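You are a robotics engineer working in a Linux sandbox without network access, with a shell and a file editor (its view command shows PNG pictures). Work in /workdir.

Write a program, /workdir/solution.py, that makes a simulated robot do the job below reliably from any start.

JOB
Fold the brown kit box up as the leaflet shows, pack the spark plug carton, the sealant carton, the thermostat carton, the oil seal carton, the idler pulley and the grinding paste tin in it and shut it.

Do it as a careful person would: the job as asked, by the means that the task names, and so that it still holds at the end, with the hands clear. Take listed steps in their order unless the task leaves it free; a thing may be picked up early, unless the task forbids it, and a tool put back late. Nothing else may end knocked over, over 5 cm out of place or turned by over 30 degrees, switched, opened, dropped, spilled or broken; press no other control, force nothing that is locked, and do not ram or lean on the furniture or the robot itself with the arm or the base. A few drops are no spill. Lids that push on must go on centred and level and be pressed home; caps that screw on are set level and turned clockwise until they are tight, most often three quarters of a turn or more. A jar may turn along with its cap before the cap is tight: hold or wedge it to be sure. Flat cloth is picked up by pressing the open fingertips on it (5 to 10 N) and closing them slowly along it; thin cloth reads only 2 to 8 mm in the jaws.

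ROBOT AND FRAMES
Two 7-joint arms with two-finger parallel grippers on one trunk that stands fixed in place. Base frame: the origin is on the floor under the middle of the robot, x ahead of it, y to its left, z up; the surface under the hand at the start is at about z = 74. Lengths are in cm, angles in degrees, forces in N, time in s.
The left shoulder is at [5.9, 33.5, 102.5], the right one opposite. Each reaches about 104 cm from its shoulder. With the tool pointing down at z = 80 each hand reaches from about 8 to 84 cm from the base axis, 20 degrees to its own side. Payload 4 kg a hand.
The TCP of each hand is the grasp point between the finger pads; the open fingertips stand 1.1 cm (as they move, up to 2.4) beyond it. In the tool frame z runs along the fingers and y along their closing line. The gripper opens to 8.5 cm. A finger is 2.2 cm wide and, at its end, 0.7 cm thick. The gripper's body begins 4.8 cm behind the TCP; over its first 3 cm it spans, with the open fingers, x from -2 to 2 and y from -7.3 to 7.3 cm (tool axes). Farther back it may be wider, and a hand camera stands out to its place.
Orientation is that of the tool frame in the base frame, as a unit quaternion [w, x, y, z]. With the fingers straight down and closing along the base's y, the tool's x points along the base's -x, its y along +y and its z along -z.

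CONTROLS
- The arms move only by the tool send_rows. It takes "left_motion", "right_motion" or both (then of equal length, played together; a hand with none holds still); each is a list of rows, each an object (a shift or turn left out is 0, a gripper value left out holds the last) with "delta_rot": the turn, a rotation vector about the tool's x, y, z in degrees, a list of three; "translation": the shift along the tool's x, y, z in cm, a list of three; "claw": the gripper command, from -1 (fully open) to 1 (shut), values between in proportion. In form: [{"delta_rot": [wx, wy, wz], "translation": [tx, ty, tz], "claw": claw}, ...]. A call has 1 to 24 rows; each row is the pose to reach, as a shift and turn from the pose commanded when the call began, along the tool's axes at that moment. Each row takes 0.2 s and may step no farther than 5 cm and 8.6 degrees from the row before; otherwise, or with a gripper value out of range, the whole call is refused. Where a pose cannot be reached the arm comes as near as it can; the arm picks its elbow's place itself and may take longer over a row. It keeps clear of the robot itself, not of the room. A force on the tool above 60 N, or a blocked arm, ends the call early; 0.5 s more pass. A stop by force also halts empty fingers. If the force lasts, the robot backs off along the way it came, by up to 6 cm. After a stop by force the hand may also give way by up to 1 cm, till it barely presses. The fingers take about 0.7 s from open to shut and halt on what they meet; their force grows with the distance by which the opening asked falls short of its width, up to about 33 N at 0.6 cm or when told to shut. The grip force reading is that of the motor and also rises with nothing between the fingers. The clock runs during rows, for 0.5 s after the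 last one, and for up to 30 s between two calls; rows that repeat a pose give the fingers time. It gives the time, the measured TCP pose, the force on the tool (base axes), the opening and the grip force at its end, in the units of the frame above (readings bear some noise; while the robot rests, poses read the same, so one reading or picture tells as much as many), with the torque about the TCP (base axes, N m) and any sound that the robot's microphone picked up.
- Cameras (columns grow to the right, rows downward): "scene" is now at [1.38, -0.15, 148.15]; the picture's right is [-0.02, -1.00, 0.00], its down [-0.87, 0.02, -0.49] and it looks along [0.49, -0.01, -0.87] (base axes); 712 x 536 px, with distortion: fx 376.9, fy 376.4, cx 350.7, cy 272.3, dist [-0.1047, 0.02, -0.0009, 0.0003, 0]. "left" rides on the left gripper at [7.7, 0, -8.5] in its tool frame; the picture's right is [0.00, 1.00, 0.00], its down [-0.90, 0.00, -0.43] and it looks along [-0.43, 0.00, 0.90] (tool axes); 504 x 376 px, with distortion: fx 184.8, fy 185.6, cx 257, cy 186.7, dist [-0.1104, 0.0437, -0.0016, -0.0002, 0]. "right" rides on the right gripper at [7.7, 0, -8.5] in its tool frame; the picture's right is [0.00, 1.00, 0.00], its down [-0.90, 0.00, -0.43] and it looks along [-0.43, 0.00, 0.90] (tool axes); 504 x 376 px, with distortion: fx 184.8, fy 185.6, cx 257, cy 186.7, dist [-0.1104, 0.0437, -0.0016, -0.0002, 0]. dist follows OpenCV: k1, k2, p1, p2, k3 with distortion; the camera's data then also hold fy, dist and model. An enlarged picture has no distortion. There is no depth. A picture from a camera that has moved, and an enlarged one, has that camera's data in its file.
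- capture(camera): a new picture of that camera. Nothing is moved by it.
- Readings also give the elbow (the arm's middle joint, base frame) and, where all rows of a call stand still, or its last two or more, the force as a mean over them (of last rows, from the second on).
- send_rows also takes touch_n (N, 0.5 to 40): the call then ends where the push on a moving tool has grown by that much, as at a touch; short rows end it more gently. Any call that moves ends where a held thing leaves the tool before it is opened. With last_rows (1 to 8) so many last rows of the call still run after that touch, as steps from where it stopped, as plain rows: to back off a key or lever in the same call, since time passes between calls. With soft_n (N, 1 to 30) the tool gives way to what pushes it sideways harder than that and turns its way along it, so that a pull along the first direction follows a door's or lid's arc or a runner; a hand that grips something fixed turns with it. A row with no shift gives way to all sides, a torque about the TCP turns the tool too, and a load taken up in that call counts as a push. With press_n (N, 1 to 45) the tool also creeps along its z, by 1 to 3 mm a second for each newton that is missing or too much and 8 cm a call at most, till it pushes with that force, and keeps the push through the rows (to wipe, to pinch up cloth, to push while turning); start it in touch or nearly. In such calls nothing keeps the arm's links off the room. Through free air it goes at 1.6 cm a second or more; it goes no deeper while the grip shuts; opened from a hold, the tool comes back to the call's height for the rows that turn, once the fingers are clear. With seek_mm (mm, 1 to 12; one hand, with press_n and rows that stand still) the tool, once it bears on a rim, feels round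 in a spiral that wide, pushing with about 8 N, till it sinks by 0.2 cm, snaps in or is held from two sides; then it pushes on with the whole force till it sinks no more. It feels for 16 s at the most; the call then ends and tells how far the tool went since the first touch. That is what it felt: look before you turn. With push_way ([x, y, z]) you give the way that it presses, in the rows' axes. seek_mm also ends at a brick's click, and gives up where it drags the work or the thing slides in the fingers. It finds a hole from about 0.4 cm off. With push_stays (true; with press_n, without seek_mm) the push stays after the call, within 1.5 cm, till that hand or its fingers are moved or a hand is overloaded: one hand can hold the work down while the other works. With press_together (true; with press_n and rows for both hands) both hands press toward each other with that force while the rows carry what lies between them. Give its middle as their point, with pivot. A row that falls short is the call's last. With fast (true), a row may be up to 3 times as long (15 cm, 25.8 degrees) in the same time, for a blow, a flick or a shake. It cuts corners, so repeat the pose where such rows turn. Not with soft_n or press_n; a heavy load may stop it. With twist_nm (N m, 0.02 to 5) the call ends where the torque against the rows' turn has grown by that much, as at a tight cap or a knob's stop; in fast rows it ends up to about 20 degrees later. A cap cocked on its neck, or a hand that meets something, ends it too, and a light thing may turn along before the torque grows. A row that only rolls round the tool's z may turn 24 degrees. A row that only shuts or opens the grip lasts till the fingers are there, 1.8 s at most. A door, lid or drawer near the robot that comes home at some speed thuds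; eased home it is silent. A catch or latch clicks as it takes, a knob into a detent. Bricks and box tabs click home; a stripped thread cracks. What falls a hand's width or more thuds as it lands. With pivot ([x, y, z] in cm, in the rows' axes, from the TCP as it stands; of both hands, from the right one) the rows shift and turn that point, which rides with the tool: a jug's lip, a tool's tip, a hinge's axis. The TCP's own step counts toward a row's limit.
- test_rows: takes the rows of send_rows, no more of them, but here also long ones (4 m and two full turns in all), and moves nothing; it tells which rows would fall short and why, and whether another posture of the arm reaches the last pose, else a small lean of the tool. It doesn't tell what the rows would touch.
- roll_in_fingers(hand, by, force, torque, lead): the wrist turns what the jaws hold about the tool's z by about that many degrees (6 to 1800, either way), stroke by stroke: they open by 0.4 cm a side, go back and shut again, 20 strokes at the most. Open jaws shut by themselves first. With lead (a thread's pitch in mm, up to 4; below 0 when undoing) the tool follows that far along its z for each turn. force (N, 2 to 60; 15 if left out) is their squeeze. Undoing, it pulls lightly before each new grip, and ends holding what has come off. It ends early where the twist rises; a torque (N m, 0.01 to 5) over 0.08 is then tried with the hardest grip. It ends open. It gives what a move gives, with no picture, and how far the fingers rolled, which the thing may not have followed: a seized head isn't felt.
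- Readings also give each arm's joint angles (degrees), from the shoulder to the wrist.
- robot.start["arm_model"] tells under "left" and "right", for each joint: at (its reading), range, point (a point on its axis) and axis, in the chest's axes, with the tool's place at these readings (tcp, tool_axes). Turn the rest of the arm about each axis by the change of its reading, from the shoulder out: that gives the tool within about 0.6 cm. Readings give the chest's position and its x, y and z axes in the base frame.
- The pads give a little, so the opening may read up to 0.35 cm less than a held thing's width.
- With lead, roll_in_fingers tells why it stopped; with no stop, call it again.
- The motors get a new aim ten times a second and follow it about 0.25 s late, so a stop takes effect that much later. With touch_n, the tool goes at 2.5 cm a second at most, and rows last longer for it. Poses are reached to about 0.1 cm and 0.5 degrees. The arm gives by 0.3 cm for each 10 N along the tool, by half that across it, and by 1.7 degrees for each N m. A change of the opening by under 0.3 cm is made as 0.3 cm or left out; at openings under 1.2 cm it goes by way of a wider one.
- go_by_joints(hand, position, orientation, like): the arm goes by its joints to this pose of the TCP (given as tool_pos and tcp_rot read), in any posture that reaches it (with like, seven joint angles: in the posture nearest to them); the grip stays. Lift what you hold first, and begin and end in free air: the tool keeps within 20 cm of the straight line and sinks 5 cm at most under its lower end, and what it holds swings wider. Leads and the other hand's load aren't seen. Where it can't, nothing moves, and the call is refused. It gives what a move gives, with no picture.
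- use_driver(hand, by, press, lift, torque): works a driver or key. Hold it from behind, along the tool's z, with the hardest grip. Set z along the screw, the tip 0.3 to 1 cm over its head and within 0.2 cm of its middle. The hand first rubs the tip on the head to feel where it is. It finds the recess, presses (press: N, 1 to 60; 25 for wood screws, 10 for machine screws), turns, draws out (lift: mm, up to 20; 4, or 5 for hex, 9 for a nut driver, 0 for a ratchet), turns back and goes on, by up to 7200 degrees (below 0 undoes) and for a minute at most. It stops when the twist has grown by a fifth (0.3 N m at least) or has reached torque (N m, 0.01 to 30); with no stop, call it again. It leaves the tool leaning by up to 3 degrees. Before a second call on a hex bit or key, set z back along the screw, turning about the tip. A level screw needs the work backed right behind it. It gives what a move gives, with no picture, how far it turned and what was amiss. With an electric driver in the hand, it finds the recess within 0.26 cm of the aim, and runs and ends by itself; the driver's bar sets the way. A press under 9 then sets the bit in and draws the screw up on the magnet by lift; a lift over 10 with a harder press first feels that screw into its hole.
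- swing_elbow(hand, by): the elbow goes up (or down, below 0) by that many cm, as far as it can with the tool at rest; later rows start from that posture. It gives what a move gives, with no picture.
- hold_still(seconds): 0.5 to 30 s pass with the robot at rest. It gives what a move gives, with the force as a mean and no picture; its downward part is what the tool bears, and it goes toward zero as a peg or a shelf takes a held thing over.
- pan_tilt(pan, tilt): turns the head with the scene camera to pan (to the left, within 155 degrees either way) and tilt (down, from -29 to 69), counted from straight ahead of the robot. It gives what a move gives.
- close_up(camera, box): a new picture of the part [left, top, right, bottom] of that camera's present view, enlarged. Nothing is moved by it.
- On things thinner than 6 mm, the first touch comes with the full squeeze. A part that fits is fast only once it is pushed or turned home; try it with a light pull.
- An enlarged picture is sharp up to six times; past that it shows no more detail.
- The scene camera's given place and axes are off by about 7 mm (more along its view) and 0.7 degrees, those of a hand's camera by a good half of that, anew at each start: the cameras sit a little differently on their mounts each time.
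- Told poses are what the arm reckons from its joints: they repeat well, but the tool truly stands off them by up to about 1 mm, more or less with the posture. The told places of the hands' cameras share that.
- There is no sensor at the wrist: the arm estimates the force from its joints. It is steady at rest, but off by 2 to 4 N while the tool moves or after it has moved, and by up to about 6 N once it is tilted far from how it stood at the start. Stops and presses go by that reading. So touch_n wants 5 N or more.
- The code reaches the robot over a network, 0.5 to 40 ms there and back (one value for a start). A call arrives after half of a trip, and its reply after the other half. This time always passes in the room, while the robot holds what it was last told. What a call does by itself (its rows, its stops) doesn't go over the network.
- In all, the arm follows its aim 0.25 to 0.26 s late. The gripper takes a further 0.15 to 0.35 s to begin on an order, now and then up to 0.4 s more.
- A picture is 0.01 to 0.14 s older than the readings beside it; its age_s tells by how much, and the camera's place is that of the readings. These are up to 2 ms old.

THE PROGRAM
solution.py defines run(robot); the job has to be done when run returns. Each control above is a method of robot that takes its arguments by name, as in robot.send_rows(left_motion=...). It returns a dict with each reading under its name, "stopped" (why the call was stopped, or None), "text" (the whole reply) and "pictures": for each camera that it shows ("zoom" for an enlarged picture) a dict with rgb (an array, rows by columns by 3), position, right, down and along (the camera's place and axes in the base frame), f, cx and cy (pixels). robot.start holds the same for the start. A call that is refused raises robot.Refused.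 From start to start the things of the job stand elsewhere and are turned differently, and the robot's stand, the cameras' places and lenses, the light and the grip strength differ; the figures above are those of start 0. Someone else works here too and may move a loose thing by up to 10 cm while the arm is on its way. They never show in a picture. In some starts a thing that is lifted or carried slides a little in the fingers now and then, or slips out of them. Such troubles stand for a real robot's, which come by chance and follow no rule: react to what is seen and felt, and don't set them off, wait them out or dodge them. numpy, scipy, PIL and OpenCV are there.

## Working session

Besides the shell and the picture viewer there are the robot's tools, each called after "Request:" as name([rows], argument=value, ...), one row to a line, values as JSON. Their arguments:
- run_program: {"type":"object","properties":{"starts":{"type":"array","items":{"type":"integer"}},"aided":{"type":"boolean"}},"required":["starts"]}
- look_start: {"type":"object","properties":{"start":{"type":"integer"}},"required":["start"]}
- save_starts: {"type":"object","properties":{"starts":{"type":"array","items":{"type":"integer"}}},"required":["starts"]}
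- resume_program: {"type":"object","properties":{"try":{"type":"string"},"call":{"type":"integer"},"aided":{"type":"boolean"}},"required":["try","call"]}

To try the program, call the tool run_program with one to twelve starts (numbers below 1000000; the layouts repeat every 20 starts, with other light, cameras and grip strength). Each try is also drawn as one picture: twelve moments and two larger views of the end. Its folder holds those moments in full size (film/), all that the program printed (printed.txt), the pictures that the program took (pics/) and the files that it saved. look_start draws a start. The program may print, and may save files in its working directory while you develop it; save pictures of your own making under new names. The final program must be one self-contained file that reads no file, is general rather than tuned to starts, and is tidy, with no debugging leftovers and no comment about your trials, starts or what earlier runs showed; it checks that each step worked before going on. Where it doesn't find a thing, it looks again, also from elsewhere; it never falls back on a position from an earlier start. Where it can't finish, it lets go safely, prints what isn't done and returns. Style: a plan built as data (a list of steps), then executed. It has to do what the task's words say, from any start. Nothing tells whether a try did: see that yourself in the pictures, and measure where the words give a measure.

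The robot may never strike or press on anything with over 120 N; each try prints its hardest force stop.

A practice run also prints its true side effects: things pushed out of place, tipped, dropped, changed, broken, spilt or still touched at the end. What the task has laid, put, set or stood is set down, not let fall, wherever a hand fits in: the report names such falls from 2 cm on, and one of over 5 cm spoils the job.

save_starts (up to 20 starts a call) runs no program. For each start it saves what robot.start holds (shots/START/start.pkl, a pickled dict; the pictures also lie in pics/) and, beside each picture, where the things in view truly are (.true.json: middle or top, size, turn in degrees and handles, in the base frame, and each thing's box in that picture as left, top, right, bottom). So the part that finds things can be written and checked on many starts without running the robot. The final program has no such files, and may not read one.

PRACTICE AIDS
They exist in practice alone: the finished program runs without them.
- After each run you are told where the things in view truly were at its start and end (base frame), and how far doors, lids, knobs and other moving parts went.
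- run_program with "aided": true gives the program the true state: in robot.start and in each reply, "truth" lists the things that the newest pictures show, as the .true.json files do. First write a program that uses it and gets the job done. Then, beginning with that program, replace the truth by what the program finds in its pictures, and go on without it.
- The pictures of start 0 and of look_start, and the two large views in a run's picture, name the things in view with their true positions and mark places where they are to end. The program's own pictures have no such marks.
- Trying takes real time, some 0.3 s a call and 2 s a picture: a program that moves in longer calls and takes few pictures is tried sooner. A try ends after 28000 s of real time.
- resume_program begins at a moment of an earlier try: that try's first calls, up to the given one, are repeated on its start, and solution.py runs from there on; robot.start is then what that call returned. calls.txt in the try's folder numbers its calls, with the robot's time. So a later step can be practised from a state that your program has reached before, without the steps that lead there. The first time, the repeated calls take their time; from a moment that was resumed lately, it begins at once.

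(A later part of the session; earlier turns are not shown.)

```bash
cd /workdir && cat src/g_right.py src/c_arms.py
```

```text
# ---------------------------------------------------------------- parts that have tumbled

def on_card(work, points):
    """Which points are over the tray or over its open lid."""
    x, y, _ = np.moveaxis(work.box.local(points), -1, 0)
    return (np.abs(x) < 10) & (y > -7.3) & (y < 27)


def look_down(work, name, outward=0.0):
    """A view from straight above a part's place, where its height does not shift it."""
    hand = nearer_hand(work, name)
    tip = work.parts[name].world(19 * Z) + (outward - 7.7) * own_side(hand)
    work.travel({hand: tip_at(tip, upright(own_side(hand)), WIDE), OTHER[hand]: parked(OTHER[hand])})
    return work.view(hand)


def spot_patch(work, view, name, span):
    """Look for a part's colours in a view, and note their place. Gives the size of the patch, if any."""
    near, others = work.parts[name], lookalikes(work, name)
    patches = [(place, size) for place, size in find_patches(view, PARTS[name], near, span, partial(on_card, work))
               if on_table(work, place.world(0 * Z)) and all(place.away(other) > 2.4 for other in others)]
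    work.parts[name], size = min(patches, key=lambda patch: patch[0].away(near), default=(near, None))
    return size


def room_round(work, name, shift=0 * Z):
    """How far a part, shifted by so much, is from all else. The open lid counts as pressed down."""
    rim = work.parts[name].world(footprint(name) + 1.5 * Z) + shift
    return min(block.gap(rim) for block in work.blocks(name, lid_down=True))


def draw_clear(work, name):
    """Press the shut fingers on a part and draw it away from what it lies against, if there is room."""
    place, hand = work.parts[name], nearer_hand(work, name)
    ways = [length * vec(cos(a), sin(a), 0) for length, a in product((2, 4), range(0, 360, 30))]
    way = max(ways, key=partial(room_round, work, name))
    if room_round(work, name) > 1.5 or room_round(work, name, way) < 1.5:
        return False
    top = tip_at(place.world(Z * (PARTS[name].height - 0.5)), upright(own_side(hand)))
    work.travel({hand: top.shifted(7 * Z)})
    work.arms.lower(hand, top, 7)
    pressed = work.arms.measured(hand).opened(SHUT).shifted(-0.25 * Z)
    work.arms.move({hand: [pressed, pressed.shifted(way), pressed.shifted(way + 2 * Z)]}, step=0.5)
    work.parts[name] = Place(*(place.world(0 * Z) + way)[:2], place.yaw)
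    return True


def lay_flat(work, name, size):
    """Take a part as it lies, and set it down on a free spot; one that is on edge is tipped over there."""
    def cost(grip):
        across = grip.bearing % 180 > 0
        poses = [grip_pose(work, name, grip, place, spare) for spare in (grip.spare, size[across] - part.width)]
        gap = min(block.gap(pose.body()) for block in blocks for pose in poses)
        return (10 * max(0, 0.3 - gap) + 0.6 * abs(grip.depth - middle) + 0.03 * abs(grip.lean) + 0.2 * abs(grip.shift)
                + across - 0.3 * (poses[0].width - poses[1].width) + 20 * (not in_reach(hand, poses[0])))

    part, place, hand = PARTS[name], work.parts[name], nearer_hand(work, name)
    # A part's weight presses the open lid down.
    blocks = work.blocks(name, lid_down=on_card(work, place.world(footprint(name))).any() and not in_box(work, place))
    middle = (part.width if size[0] < part.height + 0.7 else part.height) / 2
    options = product(range(0, 360, 90), (-18, 0, 18), shifts(part), (1, 1.6, 2.4, 3.2, 4.8), (1.2, 3.6))
    grip = min((Grip(bearing, lean, 0, shift, depth, size[bearing % 180 > 0] + spare - part.width)
                for bearing, lean, shift, depth, spare in options
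                if size[bearing % 180 > 0] < WIDE - 1 and swing(hand, place.yaw + bearing) <= 100), key=cost)
    work.travel({hand: hover(work, name, grip)})
    if take(work, name, hand, grip, 3.5) < part.width - 1.2:
        work.parts[name], level = place._replace(yaw=180), Grip(0, 0, 50 * SIDE[hand], grip.shift, 2.5, 0)
    else:
        level = grip._replace(depth=0.6)
    carry(work, name, hand, level, free_spot(work, name, hand, level), 4.5)


def right_part(work):
    """See how the part lies that was last fumbled, and lay it flat and free if it is not."""
    if not work.suspect:
        return
    (name, misfit), work.suspect = work.suspect, None
    work.fumbled[name] += 1
    if work.angles.get('back wall'):
        work.loose.update(LID)
    for count in range(4):
        work.survey()
        work.look()
        view = look_down(work, name, 8)
        if not (spot_part(work, view, name, work.parts[name], 16) or spot_patch(work, view, name, 25)):
            return
        view = look_down(work, name)
        flat = spot_part(work, view, name, work.parts[name], 3, 0.08)
        if flat and count < 2 and draw_clear(work, name):
            continue
        # Off the bare table a part that looks flat may yet lean: it is taken now for one, now for the other.
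        bare = not on_card(work, work.parts[name].world(0 * Z)) and room_round(work, name) > 0.3
        if flat and not misfit and (bare or work.fumbled[name] % 2 == 0):
            return
        size = (PARTS[name].width, PARTS[name].length) if flat else spot_patch(work, view, name, 9)
        if not size:
            return
        lay_flat(work, name, size)
        misfit = False

# ---------------------------------------------------------------- the arms

SHOULDERS = {hand: vec(5.9, 33.5 * SIDE[hand], 102.5) for hand in HANDS}
SHUT, WIDE = 0.0, 8.5
WRIST = 31.0


def tip_reach(width):
    """How far the fingertips stand beyond the TCP at this opening."""
    return np.sqrt(5.7 ** 2 - (3.7 - (WIDE - width) / 2) ** 2) - 3.235


class Pose(namedtuple('Pose', 'tcp axes width')):
    """A hand's TCP, its tool axes and its opening."""

    def tip(self):
        return self.tcp + self.axes[:, 2] * tip_reach(self.width)

    def wrist(self):
        return self.tcp - self.axes[:, 2] * WRIST

    def shifted(self, by):
        return self._replace(tcp=self.tcp + by)

    def opened(self, width):
        return self._replace(width=width)

    def turned(self, axis, angle):
        return tip_at(self.tip(), turn(axis, angle) @ self.axes, self.width)

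    def placed(self, frame):
        return Pose(frame.world(self.tcp), frame.axes() @ self.axes, self.width)

    def body(self):
        return self.tcp + hand_points(round(self.width * 2) / 2) @ self.axes.T


def tip_at(tip, axes, width=SHUT):
    return Pose(np.asarray(tip, float) - axes[:, 2] * tip_reach(width), axes, width)


class Block(namedtuple('Block', 'origin axes low high')):
    """Something that the hands keep clear of."""

    def gap(self, points):
        local = (points - self.origin) @ self.axes
        beyond = np.maximum(np.subtract(self.low, local), local - self.high)
        return np.min(np.linalg.norm(np.maximum(beyond, 0), axis=-1) + np.minimum(beyond.max(-1), 0))


@lru_cache(maxsize=None)
def hand_pieces(width):
    """Points that fill a gripper, its camera and its wrist, piece by piece, in the tool frame."""
    def piece(*spans):
        steps = [np.linspace(a, b, max(2, int(abs(b - a) / 1.2) + 1)) for a, b in spans]
        return np.stack(np.meshgrid(*steps), -1).reshape(-1, 3)

    def column(radius, start, end):
        return np.array([(radius * cos(a), radius * sin(a), z)
                         for a in range(0, 360, 20) for z in np.arange(start, end, -1.2)])

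    tip, share = tip_reach(width), width / WIDE
    pieces = [piece((-5.8, 0), (-2.2, 2.2), (-11.6, -7.8)), piece((2, 9.5), (-1.8, 1.8), (-10.3, -6.7)),
              piece((0, 7.5), (-4.7, 4.7), (-17.1, -13.6)), column(3.75, -8.6, -13.6), column(4.6, -13.6, -35.6),
              piece((-1.95, 1.95), (-6.1 - 1.2 * share, 6.1 + 1.2 * share), (-8.1, -6.1)),
              piece((-1.95, 1.95), (-4.5 - 2.5 * share, 4.5 + 2.5 * share), (-5.1, -4.4))]
    for s in (-1, 1):
        pieces += [piece((-1.1, 1.1), (s * width / 2, s * (width / 2 + 1.25)), (tip - 3.8, tip)),
                   piece((-1.35, 1.35), (s * width / 2, s * (2.9 + 3.3 * share)), (-3.6, -2.4))]
    return pieces


@lru_cache(maxsize=None)
def hand_points(width):
    return np.concatenate(hand_pieces(width))


def in_reach(hand, pose, margin=0.5):
    return 26 + margin < np.linalg.norm(pose.wrist() - SHOULDERS[hand]) < 71.5 - margin


def swing(hand, bearing):
    """How far this bearing of a hand's camera is from the middle of the wrist's range."""
    return abs(wrapped(bearing - 110 * SIDE[hand]))


def attitude(hand, axes):
    """A hand's lean as a level rotation vector, and its camera's bearing from the arm's own side."""
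    axis = np.cross(-Z, axes[:, 2])
    lean = axis * np.arccos(np.clip(-axes[2, 2], -1, 1)) / max(np.linalg.norm(axis), 1e-9)
    bearing = heading(Rotation.from_rotvec(-lean).apply(axes[:, 0]))
    return np.r_[np.degrees(lean[:2]), wrapped(bearing - 90 * SIDE[hand])]


def between(hand, start, end, count):
    """Even steps from one pose to another; the camera swings by way of the arm's own side."""
    first, last = attitude(hand, start.axes), attitude(hand, end.axes)
    poses = []
    for share in np.arange(1, count + 1) / count:
        lean_x, lean_y, bearing = first + (last - first) * share
        axes = turn(Z, bearing) @ upright(Y * SIDE[hand])
        axes = Rotation.from_rotvec(np.radians([lean_x, lean_y, 0])).as_matrix() @ axes
        poses.append(Pose(start.tcp + (end.tcp - start.tcp) * share, axes, end.width))
    return poses


class Arms:
    """The robot's controls, with paths given as lists of poses."""

    def __init__(self, robot):
        self.robot, self.now = robot, robot.start
        self.aims = {hand: self.measured(hand) for hand in HANDS}
        self.leaflet = None
        self.clicks = 0

    def call(self, control, **arguments):
        try:
            reply = getattr(self.robot, control)(**arguments)
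        except self.robot.Refused as refusal:
            raise Trouble(f'{control} was refused: {refusal}') from refusal
        if 'left_tool_pos' in reply:
            self.now = reply
        self.clicks += sum(line.count('click') for line in re.findall(r'heard:.*', reply['text']))
        return reply

    def measured(self, hand):
        w, x, y, z = self.now[hand + '_tcp_rot']
        width = float(np.clip(self.now[hand + '_width'], SHUT, WIDE))
        return Pose(vec(*self.now[hand + '_tool_pos']), Rotation.from_quat([x, y, z, w]).as_matrix(), width)

    def force(self, hand):
        return vec(*self.now[hand + '_ft_force'])

    def settle(self, *hands):
        """Count further moves of these hands from where they truly stand."""
        for hand in hands:
            self.aims[hand] = self.measured(hand).opened(self.aims[hand].width)

    def eased(self, hand, pose):
        """The pose, leant about its fingertips no more than the reach and the leaflet ask for."""
        for lean in sorted(range(-40, 41), key=abs):
            trial = pose.turned(Y, lean) if lean else pose
            if in_reach(hand, trial, 0) and (self.leaflet is None or self.leaflet.gap(trial.body()) > 0.6):
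                return trial
        raise Trouble(f'the {hand} hand cannot get to {pose.tip().round(1)}')

    def spread(self, paths, step, angle):
        """Rows for paths that are played together; a shorter path waits at its end."""
        rows, last = {hand: [] for hand in paths}, dict(self.aims)
        for i in range(max(map(len, paths.values()))):
            keys = {hand: path[min(i, len(path) - 1)] for hand, path in paths.items()}
            count = 1
            for hand, key in keys.items():
                change = attitude(hand, key.axes) - attitude(hand, last[hand].axes)
                count = max(count, np.linalg.norm(key.tcp - last[hand].tcp) / step,
                            (np.hypot(*change[:2]) + abs(change[2])) / angle)
            for hand, key in keys.items():
                rows[hand] += between(hand, last[hand], key, int(np.ceil(count - 1e-6)))
            last.update(keys)
        return rows

    def keep_apart(self, rows):
        def gap(left, right):
            if np.linalg.norm(left.tcp - right.tcp) > 45:
                return np.inf
            return cKDTree(left.body()).query(right.body(), distance_upper_bound=3)[0].min()

        least = min(0.9, gap(*(self.aims[hand] for hand in HANDS)) - 0.1)
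        for poses in zip(*(rows.get(hand) or repeat(self.aims[hand]) for hand in HANDS)):
            if gap(*poses) < least:
                raise Trouble('the hands would meet')

    def move(self, paths, step=4.5, carrying=False, **options):
        rows = {hand: [self.eased(hand, pose) for pose in poses]
                for hand, poses in self.spread(paths, step, 8.0).items()}
        rows = self.spread(rows, 4.95, 8.55)
        self.keep_apart(rows)
        total = len(next(iter(rows.values())))
        for batch in np.array_split(np.arange(total), -(-total // 24)):
            before = dict(self.aims)
            stop = self.send({hand: [poses[i] for i in batch] for hand, poses in rows.items()}, options)
            if stop and (carrying or 'held thing' not in stop):
                raise Trouble(stop)
            if stop:
                done = batch[0] + min(int(re.search(r'row (\d+)', stop).group(1)), len(batch)) - 1
                rest = {hand: rows[hand][done:] if hand in rows else [before[hand]] for hand in HANDS}
                return self.move(rest, 4.95, **options)

    def lower(self, hand, pose, slack, **options):
        """Come down gently to a pose; a touch may end the way no more than slack before it."""
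        try:
            self.move({hand: [pose]}, step=1.0, touch_n=12, **options)
        except Trouble as trouble:
            if 'held thing' in str(trouble) or np.linalg.norm(self.measured(hand).tcp - pose.tcp) > slack:
                raise

    def send(self, rows, options):
        """One call of rows. Gives why it was stopped, if it was."""
        motions = {}
        for hand, poses in rows.items():
            tcp, axes, _ = self.aims[hand]
            motions[hand + '_motion'] = [
                {'translation': ((pose.tcp - tcp) @ axes).tolist(),
                 'delta_rot': np.degrees(Rotation.from_matrix(axes.T @ pose.axes).as_rotvec()).tolist(),
                 'claw': float(np.clip(1 - 2 * pose.width / WIDE, -1, 1))} for pose in poses]
        reply = self.call('send_rows', **motions, **options)
        self.aims.update({hand: poses[-1] for hand, poses in rows.items()})
        stop = reply['stopped'] or ('a pose was out of reach' if re.search('short|reach', reply['text']) else None)
        if stop:
            self.settle(*HANDS)
        return stop
```

```bash
cd /workdir && cat src/a_base.py src/d_work.py src/h_run.py
```

```text
"""Fold the flat kit box into a tray, pack the six parts in it and shut the lid.

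Lengths are in cm and angles in degrees. The box frame has its origin on the table under the
middle of the box's floor, with y toward the lid and x along the front wall, away from the robot.
"""
import re
from collections import Counter, namedtuple
from contextlib import suppress
from functools import cached_property, lru_cache, partial
from itertools import product, repeat

import cv2
import numpy as np
from scipy.optimize import least_squares
from scipy.spatial import cKDTree
from scipy.spatial.transform import Rotation

X, Y, Z = np.eye(3)
TABLE = 74.0
HANDS = ('left', 'right')
OTHER = {'left': 'right', 'right': 'left'}
SIDE = {'left': 1, 'right': -1}


class Trouble(Exception):
    """A step did not go as it should."""


# ---------------------------------------------------------------- geometry

def vec(*parts):
    return np.array(parts, float)


def unit(v):
    return v / np.maximum(np.linalg.norm(v, axis=-1, keepdims=True), 1e-12)


def cos(angle):
    return np.cos(np.radians(angle))


def sin(angle):
    return np.sin(np.radians(angle))


def turn(axis, angle):
    return Rotation.from_rotvec(unit(axis) * np.radians(angle)).as_matrix()


def heading(v):
    return np.degrees(np.arctan2(v[1], v[0]))


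def wrapped(angle, period=360):
    return (angle + period / 2) % period - period / 2


def upright(camera_side, toward=None, lean=0):
    """Tool axes with the fingers down, the hand camera on one side and the wrist leant over."""
    axes = np.stack([camera_side, np.cross(-Z, camera_side), -Z], 1)
    return axes if toward is None else turn(np.cross(Z, toward), lean) @ axes


class Place(namedtuple('Place', 'x y yaw')):
    """A frame that lies on the table."""

    def axes(self):
        return turn(Z, self.yaw)

    def world(self, points):
        return np.asarray(points, float) @ self.axes().T + vec(self.x, self.y, TABLE)

    def local(self, points):
        return (np.asarray(points, float) - vec(self.x, self.y, TABLE)) @ self.axes()

    def away(self, other):
        return np.hypot(self.x - other.x, self.y - other.y)


def along_outline(corners, step):
    """Points along a closed polygon and the outward normal at each."""
    corners = np.asarray(corners, float)
    ends = np.roll(corners, -1, 0)
    sense = np.sign(np.sum(corners[:, 0] * ends[:, 1] - corners[:, 1] * ends[:, 0]))
    points, normals = [], []
    for a, b in zip(corners, ends):
        n = max(1, int(np.linalg.norm(b - a) / step))
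        points += [a + (b - a) * (i + 0.5) / n for i in range(n)]
        normals += [sense * unit(vec(b[1] - a[1], a[0] - b[0]))] * n
    return np.array(points), np.array(normals)


# ---------------------------------------------------------------- the box and the parts

CARD = 0.3
Panel = namedtuple('Panel', 'parent hinge out outline')
Part = namedtuple('Part', 'length width height colour band marks likeness')


def mirrored(half):
    return half + [(-x, y) for x, y in half[::-1]]


def flat_blank():
    """The panels as they lie flat: each with a point of its hinge and the way out from it."""
    panels = {
        'floor': Panel(None, (0, 0), (0, 0), mirrored([(10.65, -8.15), (10.65, 8.15)])),
        'front wall': Panel('floor', (0, -8.15), (0, -1), mirrored([(10.8, -8.15), (10.8, -13.46)])),
        'wall top': Panel('front wall', (0, -13.46), (0, -1), mirrored([(10.5, -13.46), (10.5, -14.13)])),
        'inner wall': Panel('wall top', (0, -14.13), (0, -1), mirrored(
            [(10.45, -14.13), (10.15, -19.33), (7.8, -19.33), (7.7, -19.6), (4.1, -19.6), (4.0, -19.33)])),
        'back wall': Panel('floor', (0, 8.15), (0, 1), mirrored([(10.75, 8.15), (10.75, 13.48)])),
        'lid': Panel('back wall', (0, 13.48), (0, 1), mirrored([(10.25, 13.48), (10.25, 28.76)])),
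        'flap': Panel('lid', (0, 28.7), (0, 1), mirrored([(9.85, 28.7), (8.6, 33.33)]))}
    ear = [(15.84, 7.83), (15.84, 11.8), (14.82, 13.86), (10.95, 13.86), (10.95, 7.83)]
    wing = [(10.2, 14.05), (11.1, 14.3), (12.05, 14.88), (12.93, 15.85), (13.75, 17.13), (14.75, 19),
            (14.75, 26.45), (10.2, 28.2)]
    for name, s in (('near', -1), ('far', 1)):
        wall = [(s * 10.65, -7.83), (s * 16.03, -7.83), (s * 16.03, 7.83), (s * 10.65, 7.83)]
        panels[name + ' wall'] = Panel('floor', (s * 10.65, 0), (s, 0), wall)
        panels[name + ' wing'] = Panel('lid', (s * 10.2, 23), (s, 0), [(s * x, y) for x, y in wing])
        for end, t in (('front', -1), ('back', 1)):
            panels[f'{name} {end} ear'] = Panel(
                name + ' wall', (s * 13, t * 7.83), (0, t), [(s * x, t * y) for x, y in ear])
    return panels


PANELS = flat_blank()
WHITE, DARK, STEEL, BROWN = (1.65, 1.65, 1.65), (0.48, 0.48, 0.48), (1.25, 1.25, 1.32), (1.09, 0.92, 0.74)
# Colours are multiples of the table's grey. A carton has a band along one side and a line of
# print; a round part has rings, each given by its radius. A match needs the likeness to count.
PARTS = {
    'spark plug carton': Part(8.8, 4.6, 2.4, (1.65, 1.4, 0.42), DARK, {0.5: (1.25, 1.08, 0.42)}, 0.52),
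    'sealant carton': Part(11.8, 2.8, 2.2, (1.35, 0.5, 0.48), WHITE, {0.5: (1.55, 0.95, 0.95)}, 0.56),
    'thermostat carton': Part(5.4, 5.4, 2.8, (0.42, 0.72, 1.3), WHITE, {0.3: (0.8, 1.0, 1.45)}, 0.56),
    'oil seal carton': Part(4.8, 4.8, 1.8, (0.48, 0.88, 0.65), WHITE, {0.35: (0.95, 1.2, 1.08)}, 0.62),
    'idler pulley': Part(5.2, 5.2, 2.4, STEEL, None, {2.05: (0.85, 0.36, 0.36), 1.45: STEEL, 0.55: DARK}, 0.42),
    'grinding paste tin': Part(4.6, 4.6, 2.5, WHITE, None, {1.6: (1.35, 1.22, 1.22)}, 0.55)}


def folded(name, points, angles, z=CARD / 2):
    """Where points of a flat panel are, in the box frame, with the hinges at these angles."""
    points = np.c_[np.asarray(points, float), np.broadcast_to(z, len(points))]
    while PANELS[name].parent:
        panel = PANELS[name]
        if angles.get(name):
            hinge = vec(*panel.hinge, CARD / 2)
            points = (points - hinge) @ turn(np.cross(vec(*panel.out, 0), Z), angles[name]).T + hinge
        name = panel.parent
    return points


def footprint(name, step=0.8):
    """Points round the rim of a part, in its own frame."""
    part = PARTS[name]
    if part.band is None:
        around = np.arange(0, 360, 20)
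        return np.c_[cos(around), sin(around), 0 * around] * part.width / 2
    a, b = part.length / 2, part.width / 2
    corners = [(a, b), (-a, b), (-a, -b), (a, -b)]
    rim = np.r_[along_outline(corners, step)[0], corners]
    return np.c_[rim, np.zeros(len(rim))]


# ---------------------------------------------------------------- what is known of the table

def at(x, y, z, axes, width=SHUT):
    return tip_at(vec(x, y, z), axes, width)


def own_side(hand):
    return Y * SIDE[hand]


def aside(hand):
    """Where a hand waits, in the box frame, so that the box can be seen."""
    return at(0, 34 if hand == 'left' else -23, 14, upright(own_side(hand)))


def parked(hand):
    """Where a hand waits, in the base frame, so that the whole table can be seen."""
    return at(30, 46 * SIDE[hand], TABLE + 18, upright(own_side(hand)))


class Work:
    """The arms, the cameras and what they have found."""

    def __init__(self, robot):
        self.arms = Arms(robot)
        self.mounts = {camera: np.zeros(6) for camera in ('scene',) + HANDS}
        self.tables = {}
        self.overview = self.box = self.edge = self.leaflet = self.station = self.first_side = None
        self.angles, self.loose = {}, set()
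        self.parts, self.vacant, self.fumbled = {}, {name: [] for name in PARTS}, Counter()
        self.held = self.suspect = None

    def move(self, paths, frame=None, **options):
        """Play paths that are given in the box frame, or in another frame on the table."""
        frame = frame or self.box
        self.arms.move({hand: [pose.placed(frame) for pose in path] for hand, path in paths.items()}, **options)

    def route(self, hand, goal):
        """A way through free air to a pose in the base frame: over the box, and round the leaflet."""
        start = self.arms.aims[hand]
        ends = self.box.local([start.tip(), goal.tip()])
        over_lid = self.angles.get('back wall') and ends[:, 1].max() > 9 and ends[:, 1].min() < 30
        height = max(self.corners()[:, 2].max() + 4.5 if over_lid else 9, ends[:, 2].min())
        ways = []
        for pose, end in zip((start, goal), ends):
            high = pose.shifted(Z * max(0, height - end[2]))
            ways.append([high] + [high.shifted(-X * (end[0] - 14))] * int(end[0] > 20))
        return ways[0] + ways[1][::-1] + [goal]

    def travel(self, goals, **options):
        self.arms.move({hand: self.route(hand, goal) for hand, goal in goals.items()}, **options)
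        self.arms.settle(*goals)

    def stand_aside(self, *hands):
        self.travel({hand: aside(hand).opened(self.arms.aims[hand].width).placed(self.box) for hand in hands})

    def view(self, camera, around=None):
        """A new picture; with points to show, an enlarged one of the scene camera."""
        if around is None:
            picture = self.arms.call('capture', camera=camera)['pictures'][camera]
        else:
            pixels = self.overview.pixels(around)
            window = np.clip([pixels.min(0), pixels.max(0)], 0, self.overview.size - 1)
            picture = self.arms.call('close_up', camera=camera, box=window.round().astype(int).ravel().tolist())
            picture = picture['pictures']['zoom']
        view = View(picture, camera, self.mounts[camera], self.tables.get(camera))
        self.tables[camera] = view.table
        for hand in HANDS:
            pose = self.arms.measured(hand)
            for piece in hand_pieces(round(pose.width * 2) / 2)[(5 if hand == camera else 0):]:
                view.paint(view.hidden, pose.tcp + piece @ pose.axes.T)
            if camera == 'scene':
                joints = np.array([pose.wrist(), self.arms.now[hand + '_elbow']])
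                view.paint(view.hidden, (joints[:, None] + 6.5 * np.r_[np.eye(3), -np.eye(3)]).reshape(-1, 3))
        view.hidden = cv2.dilate(view.hidden, np.ones((9, 9), np.uint8))
        if around is None and camera == 'scene':
            self.overview = view
        return view

    def survey(self):
        """A view of the whole table."""
        self.travel({hand: parked(hand) for hand in HANDS})
        return self.view('scene')

    def corners(self):
        return np.concatenate([folded(name, panel.outline, self.angles) for name, panel in PANELS.items()])

    def close_view(self):
        margin = 4 * np.r_[np.eye(3), -np.eye(3)]
        return self.view('scene', self.box.world((self.corners()[:, None] + margin).reshape(-1, 3)))

    def look(self):
        """Find the box again, far and wide if need be. Gives the view."""
        for wide in (False, True):
            if wide:
                guess = search_box(self.view('scene'), self.box, self.angles, 14, 33)
                self.box, known = guess, self.box
            view = self.close_view()
            place, agreement = fit_box(view, self.box, self.angles, self.loose)
            if agreement > 0.6 or (wide and agreement > 0.35):
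                self.box = place
                return view
        self.box = known
        raise Trouble('the box is not to be seen as it should be')

    def confirm(self, name, rest, slack, hanging=None):
        """Stand aside, and see that a panel's hinge has come to rest near an angle. Gives its angle.

        Hanging are the angles that the fold gives to panels which hang on this one.
        """
        self.stand_aside(*HANDS)
        before, after = self.angles, {**self.angles, **(hanging or {}), name: rest}
        unsure = {panel for panel in after if after[panel] != before.get(panel)}
        self.angles, self.loose = after, self.loose | unsure
        views = [self.look(), self.view('left' if PANELS[name].hinge[1] > 0 else 'right')]
        if PANELS[name].parent == 'lid':
            # The lid sinks a little each time that it is held down.
            before['back wall'] = after['back wall'] = hinge_angle(views, self.box, after, after, 'back wall')
        seen = hinge_angle(views, self.box, before, after, name)
        if abs(seen - rest) > slack:
            self.angles = {**(after if seen > rest / 2 else before), name: seen}
            raise Trouble(f'the {name} stands at {seen:.0f} degrees')
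        self.loose -= unsure | {name}
        return seen

    def blocks(self, but, lid_down=False):
        """The box, the leaflet and the parts, but for one."""
        angles = {**self.angles, 'back wall': 0} if lid_down else self.angles
        blocks = [self.arms.leaflet]
        for name, place in self.parts.items():
            half = vec(*PARTS[name][:2], 0) / 2 * (1 if PARTS[name].band else 0.85)
            if name != but:
                blocks.append(Block(place.world(0 * Z), place.axes(), -half, half + Z * PARTS[name].height))
        for name, panel in PANELS.items():
            if angles.get(name) or (angles.get('back wall') and name == 'lid'):
                origin, *ends = self.box.world(folded(name, [(0, 0), (1, 0), (0, 1)], angles))
                x, y = ends - origin
                low, high = np.min(panel.outline, 0), np.max(panel.outline, 0)
                blocks.append(Block(origin, np.stack([x, y, np.cross(x, y)], 1), (*low, -0.15), (*high, 0.15)))
        return blocks

# ---------------------------------------------------------------- the plan

# A step that fails is tried again after its repairs.
Step = namedtuple('Step', 'name skill arguments repairs', defaults=[(), ()])
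TRIES = 6
FAULTS = (Trouble, ValueError, IndexError, cv2.error)
PLAN_ANEW = (find_things, choose_station, clear_the_way)
BRING_BACK = (find_things, partial(clear_the_way, slack=0.7), partial(move_blank, slack=1.8))
PLAN = [
    Step('find the blank', find_blank),
    Step('find the table edge and the leaflet', find_surroundings),
    Step('find the parts', find_things),
    Step('choose where to fold', choose_station),
    Step('clear the way', clear_the_way),
    Step('raise the first side wall', raise_side_wall, (True,), PLAN_ANEW),
    Step('find the parts again', find_things),
    Step('clear the way again', clear_the_way),
    Step('move the blank', move_blank, (), (find_things, clear_the_way)),
    Step('raise the second side wall', raise_side_wall, (False,), BRING_BACK),
    Step('fold the far front ear in', fold_ear, ('right', 1), BRING_BACK),
    Step('fold the near front ear in', fold_ear, ('right', -1), BRING_BACK),
    Step('fold the far back ear in', fold_ear, ('left', 1), BRING_BACK),
    Step('fold the near back ear in', fold_ear, ('left', -1), BRING_BACK),
    Step('roll the front wall over the ears', close_front, (), BRING_BACK),
    Step('fold the back wall up', fold_back_wall, (), BRING_BACK),
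    Step('fold the near wing', fold_wing, (-1,), BRING_BACK),
    Step('fold the far wing', fold_wing, (1,), BRING_BACK),
    Step('fold the flap', fold_flap, (), BRING_BACK),
    *(Step(f'pack the {name}', pack, (name,)) for name in SLOTS),
    Step('see that all is packed', check_contents, (), (pack_the_rest,)),
    Step('see that the near wing still stands', Work.confirm, ('near wing', 93, 11), (partial(fold_wing, side=-1),)),
    Step('see that the far wing still stands', Work.confirm, ('far wing', 93, 11), (partial(fold_wing, side=1),)),
    Step('see that the flap still stands', Work.confirm, ('flap', 64, 25), (fold_flap,)),
    Step('see that the lid can be got under', raise_lid),
    Step('shut the lid', shut_lid, (), (partial(raise_lid, least=20),))]


def recover(work):
    """Put back what is still held, let go of the card, and bring the hands clear."""
    arms = work.arms
    arms.call('hold_still', seconds=1)
    arms.settle(*HANDS)
    if work.held:
        (name, hand, start), work.held = work.held, None
        pose = arms.measured(hand)
        gripped, lifted = pose.width > EMPTY and arms.aims[hand].width == SHUT, pose.tcp[2] > start.tcp[2] + 1
        work.suspect = (name, gripped and not lifted)
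        if gripped and lifted:
            work.travel({hand: start.shifted(3.5 * Z)})
            arms.lower(hand, start, 3)
        work.parts[name] = Place(*arms.measured(hand).tip()[:2], 0)
    for hand in HANDS:
        pose = arms.measured(hand)
        if pose.width > 0.12:
            pose = pose.opened(min(WIDE, pose.width + 1.5))
        arms.move({hand: [pose] * 3 + [pose.shifted(Z * max(0, TABLE + 12 - pose.tip()[2]))]})
    if work.box:
        work.stand_aside(*HANDS)


def attempt(work, step):
    for repairs in [()] + [step.repairs] * (TRIES - 1):
        try:
            for skill in (turn_wrists, right_part, *repairs):
                skill(work)
            step.skill(work, *step.arguments)
            return True
        except FAULTS as fault:
            print(f'{step.name}: {fault}')
        try:
            recover(work)
        except FAULTS as fault:
            print(f'clearing the hands: {fault}')
    return False


def run(robot):
    work = Work(robot)
    for number, step in enumerate(PLAN):
        if not attempt(work, step):
            print('Not done:', '; '.join(left.name for left in PLAN[number:]))
            return
    print('The box is folded, packed and shut.')
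```

```bash
cd /workdir && cat src/e_ready.py; cat dev/mk.py; tail -40 runs/106_start335/log.txt | cut -c1-220
```

```text
# ---------------------------------------------------------------- getting ready

POSTURE = [-48, 50, -115, 106, -136, -98, 19]
# Where fingers come down beside the blank, in the box frame.
FINGER_ROOM = mirrored([(0, -22.5), (19, -10.5), (19, 0), (19, 10.5), (17.8, 23), (1.2, 36.8)])
BLANK = cKDTree(np.concatenate([along_outline(panel.outline, 0.7)[0] for panel in PANELS.values()]))


def turn_wrists(work):
    """Bring each arm that is not in it into the posture in which the hand can turn and lean freely."""
    def wrong(hand):
        return arms.now[hand + '_joint angles'][5] > 0

    arms = work.arms
    for hand in filter(wrong, HANDS):
        high = arms.aims[hand].shifted(Z * (104 - arms.aims[hand].tcp[2]))
        arms.move({hand: [high, Pose(vec(36, 28 * SIDE[hand], 104), high.axes, SHUT)]})
    for hand, (ahead, out) in product(HANDS, ((36, 28), (42, 31), (39, 24), (46, 28))):
        if wrong(hand):
            x, y, z, w = Rotation.from_matrix(upright(own_side(hand))).as_quat().tolist()
            with suppress(Trouble):
                arms.call('go_by_joints', hand=hand, position=[ahead, out * SIDE[hand], 104],
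                          orientation=[w, x, y, z], like=POSTURE)
            arms.settle(hand)
    if any(map(wrong, HANDS)):
        raise Trouble('a wrist has not turned over')


def find_blank(work):
    """Find the flat blank, and use it to learn how the three cameras truly sit."""
    work.arms.call('pan_tilt', pan=-5, tilt=54)
    work.arms.move({hand: [parked(hand)] for hand in HANDS})
    overview = work.view('scene')
    work.box = search_box(overview, Place(54, -10, 0), {}, 26, 54)
    views = [overview, work.close_view()]
    for camera, tips in ((own_side, {'left': (0, 25, 17), 'right': (0, -11, 17)}),
                         (lambda hand: -X, {'left': (-9, 19, 9), 'right': (-9, -12, 9)})):
        work.travel({hand: tip_at(work.box.world(tips[hand]), upright(camera(hand))) for hand in HANDS})
        views += [work.view(hand) for hand in HANDS]
    box, mounts, agreement = calibrate(views, work.box)
    if agreement < 0.35:
        raise Trouble('the cameras do not agree about the blank')
    work.box, work.mounts = box, mounts


def find_surroundings(work):
    """Find the table's edge and the leaflet."""
    view = work.survey()
    work.edge = find_table_edge(view, work.box)[1]
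    work.leaflet = find_leaflet(view, work.box)[1]
    slope = work.leaflet.axes() @ turn(Y, 27)
    work.arms.leaflet = Block(work.leaflet.world(0 * Z), slope, (0, -21.5, 0), (6, 21.5, 31))


def find_things(work):
    """See where the box and the six parts lie now."""
    view = work.survey()
    work.look()
    for name in PARTS:
        locate(work, name, view)


def edge_risk(work, place, point):
    """A panel is lifted from the table or from clear beyond its edge, but not from right at the edge."""
    overhang = -work.edge.local(place.world((*point, 0)))[0]
    return max(0, min(overhang + 3.2, 1.8 - overhang))


def leaflet_risk(work, place, points):
    x, y, _ = work.leaflet.local(place.world(np.c_[points, np.zeros(len(points))])).T
    gap = np.hypot(np.minimum(x, 0), np.maximum(np.abs(y) - 21, 0)) - np.maximum(x, 0) * (np.abs(y) < 21)
    return 0.3 * max(0, 3.5 - gap.min()) + 4 * max(0, 1.3 - gap.min())


def wall_risk(work, place, side):
    if side < 0:
        return 3 * edge_risk(work, place, (-16, 0))
    return leaflet_risk(work, place, [(19.5, 0)]) + 0.3 * max(0, place.x - 55)


def glide(start, end):
    """The places that the blank passes on its way."""
    count = int(start.away(end) / 1.5 + abs(end.yaw - start.yaw) / 3) + 1
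    return [Place(*p) for p in np.linspace(start, end, count + 1)]


def room_left(work, station, points):
    """How far these points on the table are from the blank's way and from the fingers' room."""
    flat = [place.local(points)[..., :2] for place in glide(work.box, station)]
    fingers = np.minimum(cKDTree(FINGER_ROOM).query(flat[-1])[0],
                         np.linalg.norm(flat[0] - (19 * work.first_side, 0), axis=-1))
    return np.minimum(BLANK.query(flat)[0].min(0) - 1.0, fingers - 2.6)


def in_the_way(work, station, slack=0.0):
    return [name for name, place in work.parts.items()
            if room_left(work, station, place.world(footprint(name, 1.6))).min() < -slack]


def choose_station(work):
    """Choose the wall that is raised first, and the place to which the blank is then moved by it."""
    def risk(place):
        floor = work.edge.local(place.world([(-10.65, -8, 0), (-10.65, 8, 0), (-11.4, 23, 0)]))[:, 0].min()
        return (3 * edge_risk(work, place, (-14.7, 23)) + 4 * max(0, 1.2 - floor)
                + (wall_risk(work, place, -1) if work.first_side > 0 else 0)
                + leaflet_risk(work, place, [(19.5, y) for y in range(-12, 13, 3)] + [(18.2, 23)])
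                + 0.5 * max(0, place.x - 55) + 0.3 * max(0, 44 - place.x)
                + 0.008 * (place.y + 9) ** 2 + 0.006 * place.yaw ** 2 + 0.01 * place.away(work.box))

    work.first_side = min((-1, 1), key=lambda side: wall_risk(work, work.box, side) + 0.2 * side)
    places = [Place(*p) for p in product(np.arange(39, 58, 0.5), range(-17, -1), range(-9, 10, 3))]
    least = np.inf
    for cost, place in sorted((risk(place), place) for place in places):
        if cost >= least:
            break
        cost += 0.6 * len(in_the_way(work, place))
        if cost < least:
            least, work.station = cost, place


def free_table(work, name):
    """Points of the table, and which of them are bare and out of the way once this part is lifted."""
    tones, points = work.overview.plan(Place(52, -5, 0), 0, 36, 66, 1.0)
    bare = neutral(tones) & (np.abs(warmth(tones)) < 0.13) & (tones[..., 1] > -0.6)
    bare &= work.overview.shows(work.overview.pixels(points))
    bare |= cKDTree(work.parts[name].world(footprint(name))).query(points)[0] < 3
    bare &= work.edge.local(points)[..., 0] > 0
    bare = cv2.erode(bare.astype(np.uint8), np.ones((3, 3)), borderValue=0) > 0
    return points, bare & (room_left(work, work.station, points) > 0.8)


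def free_spot(work, name, hand, grip):
    """The nearest free place for a part at which the hand has room to set it down."""
    place, outline, blocks = work.parts[name], footprint(name, 1.0), work.blocks(name)
    points, free = free_table(work, name)
    taken = cKDTree(points[~free])
    yaws = [yaw for yaw in place.yaw + np.arange(-90, 91, 15) if swing(hand, yaw + grip.bearing) <= 100]
    spots = [Place(x, y, yaw) for yaw in yaws for x, y, _ in points[free][
        taken.query(points[free][:, None] + outline @ turn(Z, yaw).T)[0].min(1) > 0.75]]
    spots.sort(key=lambda spot: spot.away(place) + 0.08 * abs(spot.yaw - place.yaw))
    for room, spot in product((3.2, 1.5), spots):
        rim, pose = spot.world(outline), grip_pose(work, name, grip, spot, 2.6)
        if (in_reach(hand, pose) and blocks[0].gap(rim) > 3 + room
                and all(block.gap(rim + Z) > room and block.gap(pose.body()) > 1 for block in blocks)):
            return spot
    raise Trouble(f'there is no free spot for the {name}')


def clear_the_way(work, slack=0.0):
    """Set aside the parts that lie where the blank or the fingers have to go."""
    for name in in_the_way(work, work.station, slack):
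        hand = nearer_hand(work, name)
        grip = sight(work, name, hand)
        level = grip._replace(side=0)
        spot = free_spot(work, name, hand, level)
        take(work, name, hand, grip)
        carry(work, name, hand, level, spot)
        sight(work, name, hand, level)
        work.stand_aside(hand)
    if in_the_way(work, work.station, slack):
        raise Trouble('a part is still in the way')
# usage: mk.py [final] ['dict(...)' options] [state.pkl] [extra.py]
import sys,glob,base64,pickle,py_compile
src=''.join(open(f).read() for f in sorted(glob.glob('/workdir/src/*.py')))
if 'final' not in sys.argv:
    opt='{}'; st=None; extra=''
    for a in sys.argv[1:]:
        if a.endswith('.pkl'): b=open(a,'rb').read(); st=base64.b64encode(b).decode(); print('resume at call',pickle.loads(b)[1])
        elif a.endswith('.py'): extra+=open(a).read()
        else: opt=f'dict({a})'
    src+=f'\nOPT={opt}\nSTATE={st!r}\n'+open('/workdir/dev/wrap.py').read()+extra
open('/workdir/solution.py','w').write(src); py_compile.compile('/workdir/solution.py',doraise=True)
    look 36 agree 1.00 moved [ 0.25 -0.14  0.5 ] err [ 0.03 -0.04 -0.08]
    look 37 agree 1.00 moved [ 0.07  0.41 -0.03] err [ 0.01 -0.03 -0.18]
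    hinge 37 back wall true 15.0 seen 14.0 | FW=90 wt=82 iw=97 flap=19 nfe=90
#16 fold the near wing call 126 t=293
    look 39 agree 1.00 moved [ 0.   -0.01 -0.07] err [ 0.01 -0.04 -0.17]
    look 40 agree 1.00 moved [ 0.68  0.11 -0.12] err [ 0.09 -0.03  0.13]
    hinge 40 back wall true 10.0 seen 11.0 | FW=90 wt=82 iw=97 flap=19 nwing=90 nfe=90 ffe=90
    hinge 40 near wing true 90.3 seen 89.0 | FW=90 wt=82 iw=97 flap=19 nwing=90 nfe=90 ffe=90
#17 fold the far wing call 137 t=318
    look 42 agree 0.93 moved [-0.01 -0.    0.09] err [ 0.08 -0.03  0.13]
    look 43 agree 0.95 moved [0.07 0.22 0.77] err [ 0.05 -0.01  0.21]
    hinge 43 back wall true 10.6 seen 11.0 | FW=90 wt=82 iw=97 flap=19 nwing=90 nfe=90 fwing=91
    hinge 43 far wing true 90.9 seen 89.0 | FW=90 wt=82 iw=97 flap=19 nwing=90 nfe=90 fwing=91
#18 fold the flap call 148 t=346
    look 45 agree 0.93 moved [ 0.01  0.01 -0.12] err [ 0.06 -0.    0.07]
    look 46 agree 0.94 moved [ 0.19 -0.24 -0.01] err [ 0.05 -0.04  0.09]
    hinge 46 back wall true 10.7 seen 11.0 | FW=90 wt=82 iw=97 flap=65 nwing=90 nfe=90 fwing=91
    hinge 46 flap true 65.3 seen 63.5 | FW=90 wt=82 iw=97 flap=65 nwing=90 nfe=90 fwing=91
#19 pack the spark plug carton call 159 t=374
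    part 48 spark p True score 0.78 at [83.4 25. ] err [0.1 0.1 1. ] z1.2 tilt 0
    look 49 agree 0.97 moved [ 0.01 -0.01  0.1 ] err [ 0.06 -0.05  0.16]
      held 164 [-0.1  0.1  0.3] yaw -1 tilt 0 w7.20 [ 2. -1.  2.]
      held 165 [-0.1 -0.1 -0.2] yaw -1 tilt 0 w4.88 [2. 1. 1.]
!! pack the spark plug carton: the fingers hold 4.9 cm, which is not the spark plug carton
    look 51 agree 1.00 moved [0.   0.   0.06] err [ 0.06 -0.05  0.22]
    part 52 spark p True score 0.82 at [83.3 25.1] err [0.1 0.1 0. ] z1.2 tilt 0
    part 53 spark p True score 0.82 at [83.3 25.1] err [0.1 0.1 0. ] z1.2 tilt 0
    grip [0.  0.  0.  0.  1.  3.6]
      held 179 [-0.6  8.6  2.4] yaw 0 tilt 0 w8.21 [ 0.  1. -1.]
      held 180 [-0.6  8.6  1.2] yaw 0 tilt 0 w0.00 [ 0. -0.  1.]
!! pack the spark plug carton: the fingers hold 0.0 cm, which is not the spark plug carton
    look 55 agree 1.00 moved [-0.01  0.01 -0.  ] err [ 0.06 -0.03  0.21]
    part 56 spark p True score 0.79 at [91.9 22.5] err [0.1 0.1 0. ] z1.2 tilt 0
!! pack the spark plug carton: the left hand cannot get to [91.9 14.8 93. ]
!! pack the spark plug carton: the spark plug carton is out of reach
    look 58 agree 0.99 moved [ 0.02 -0.02 -0.01] err [ 0.07 -0.05  0.21]
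    part 59 spark p True score 0.82 at [91.9 22.5] err [0.1 0.1 0. ] z1.2 tilt 0
!! pack the spark plug carton: the left hand cannot get to [91.9 14.8 93. ]
!! pack the spark plug carton: the spark plug carton is out of reach
!! Not done: pack the spark plug carton
```

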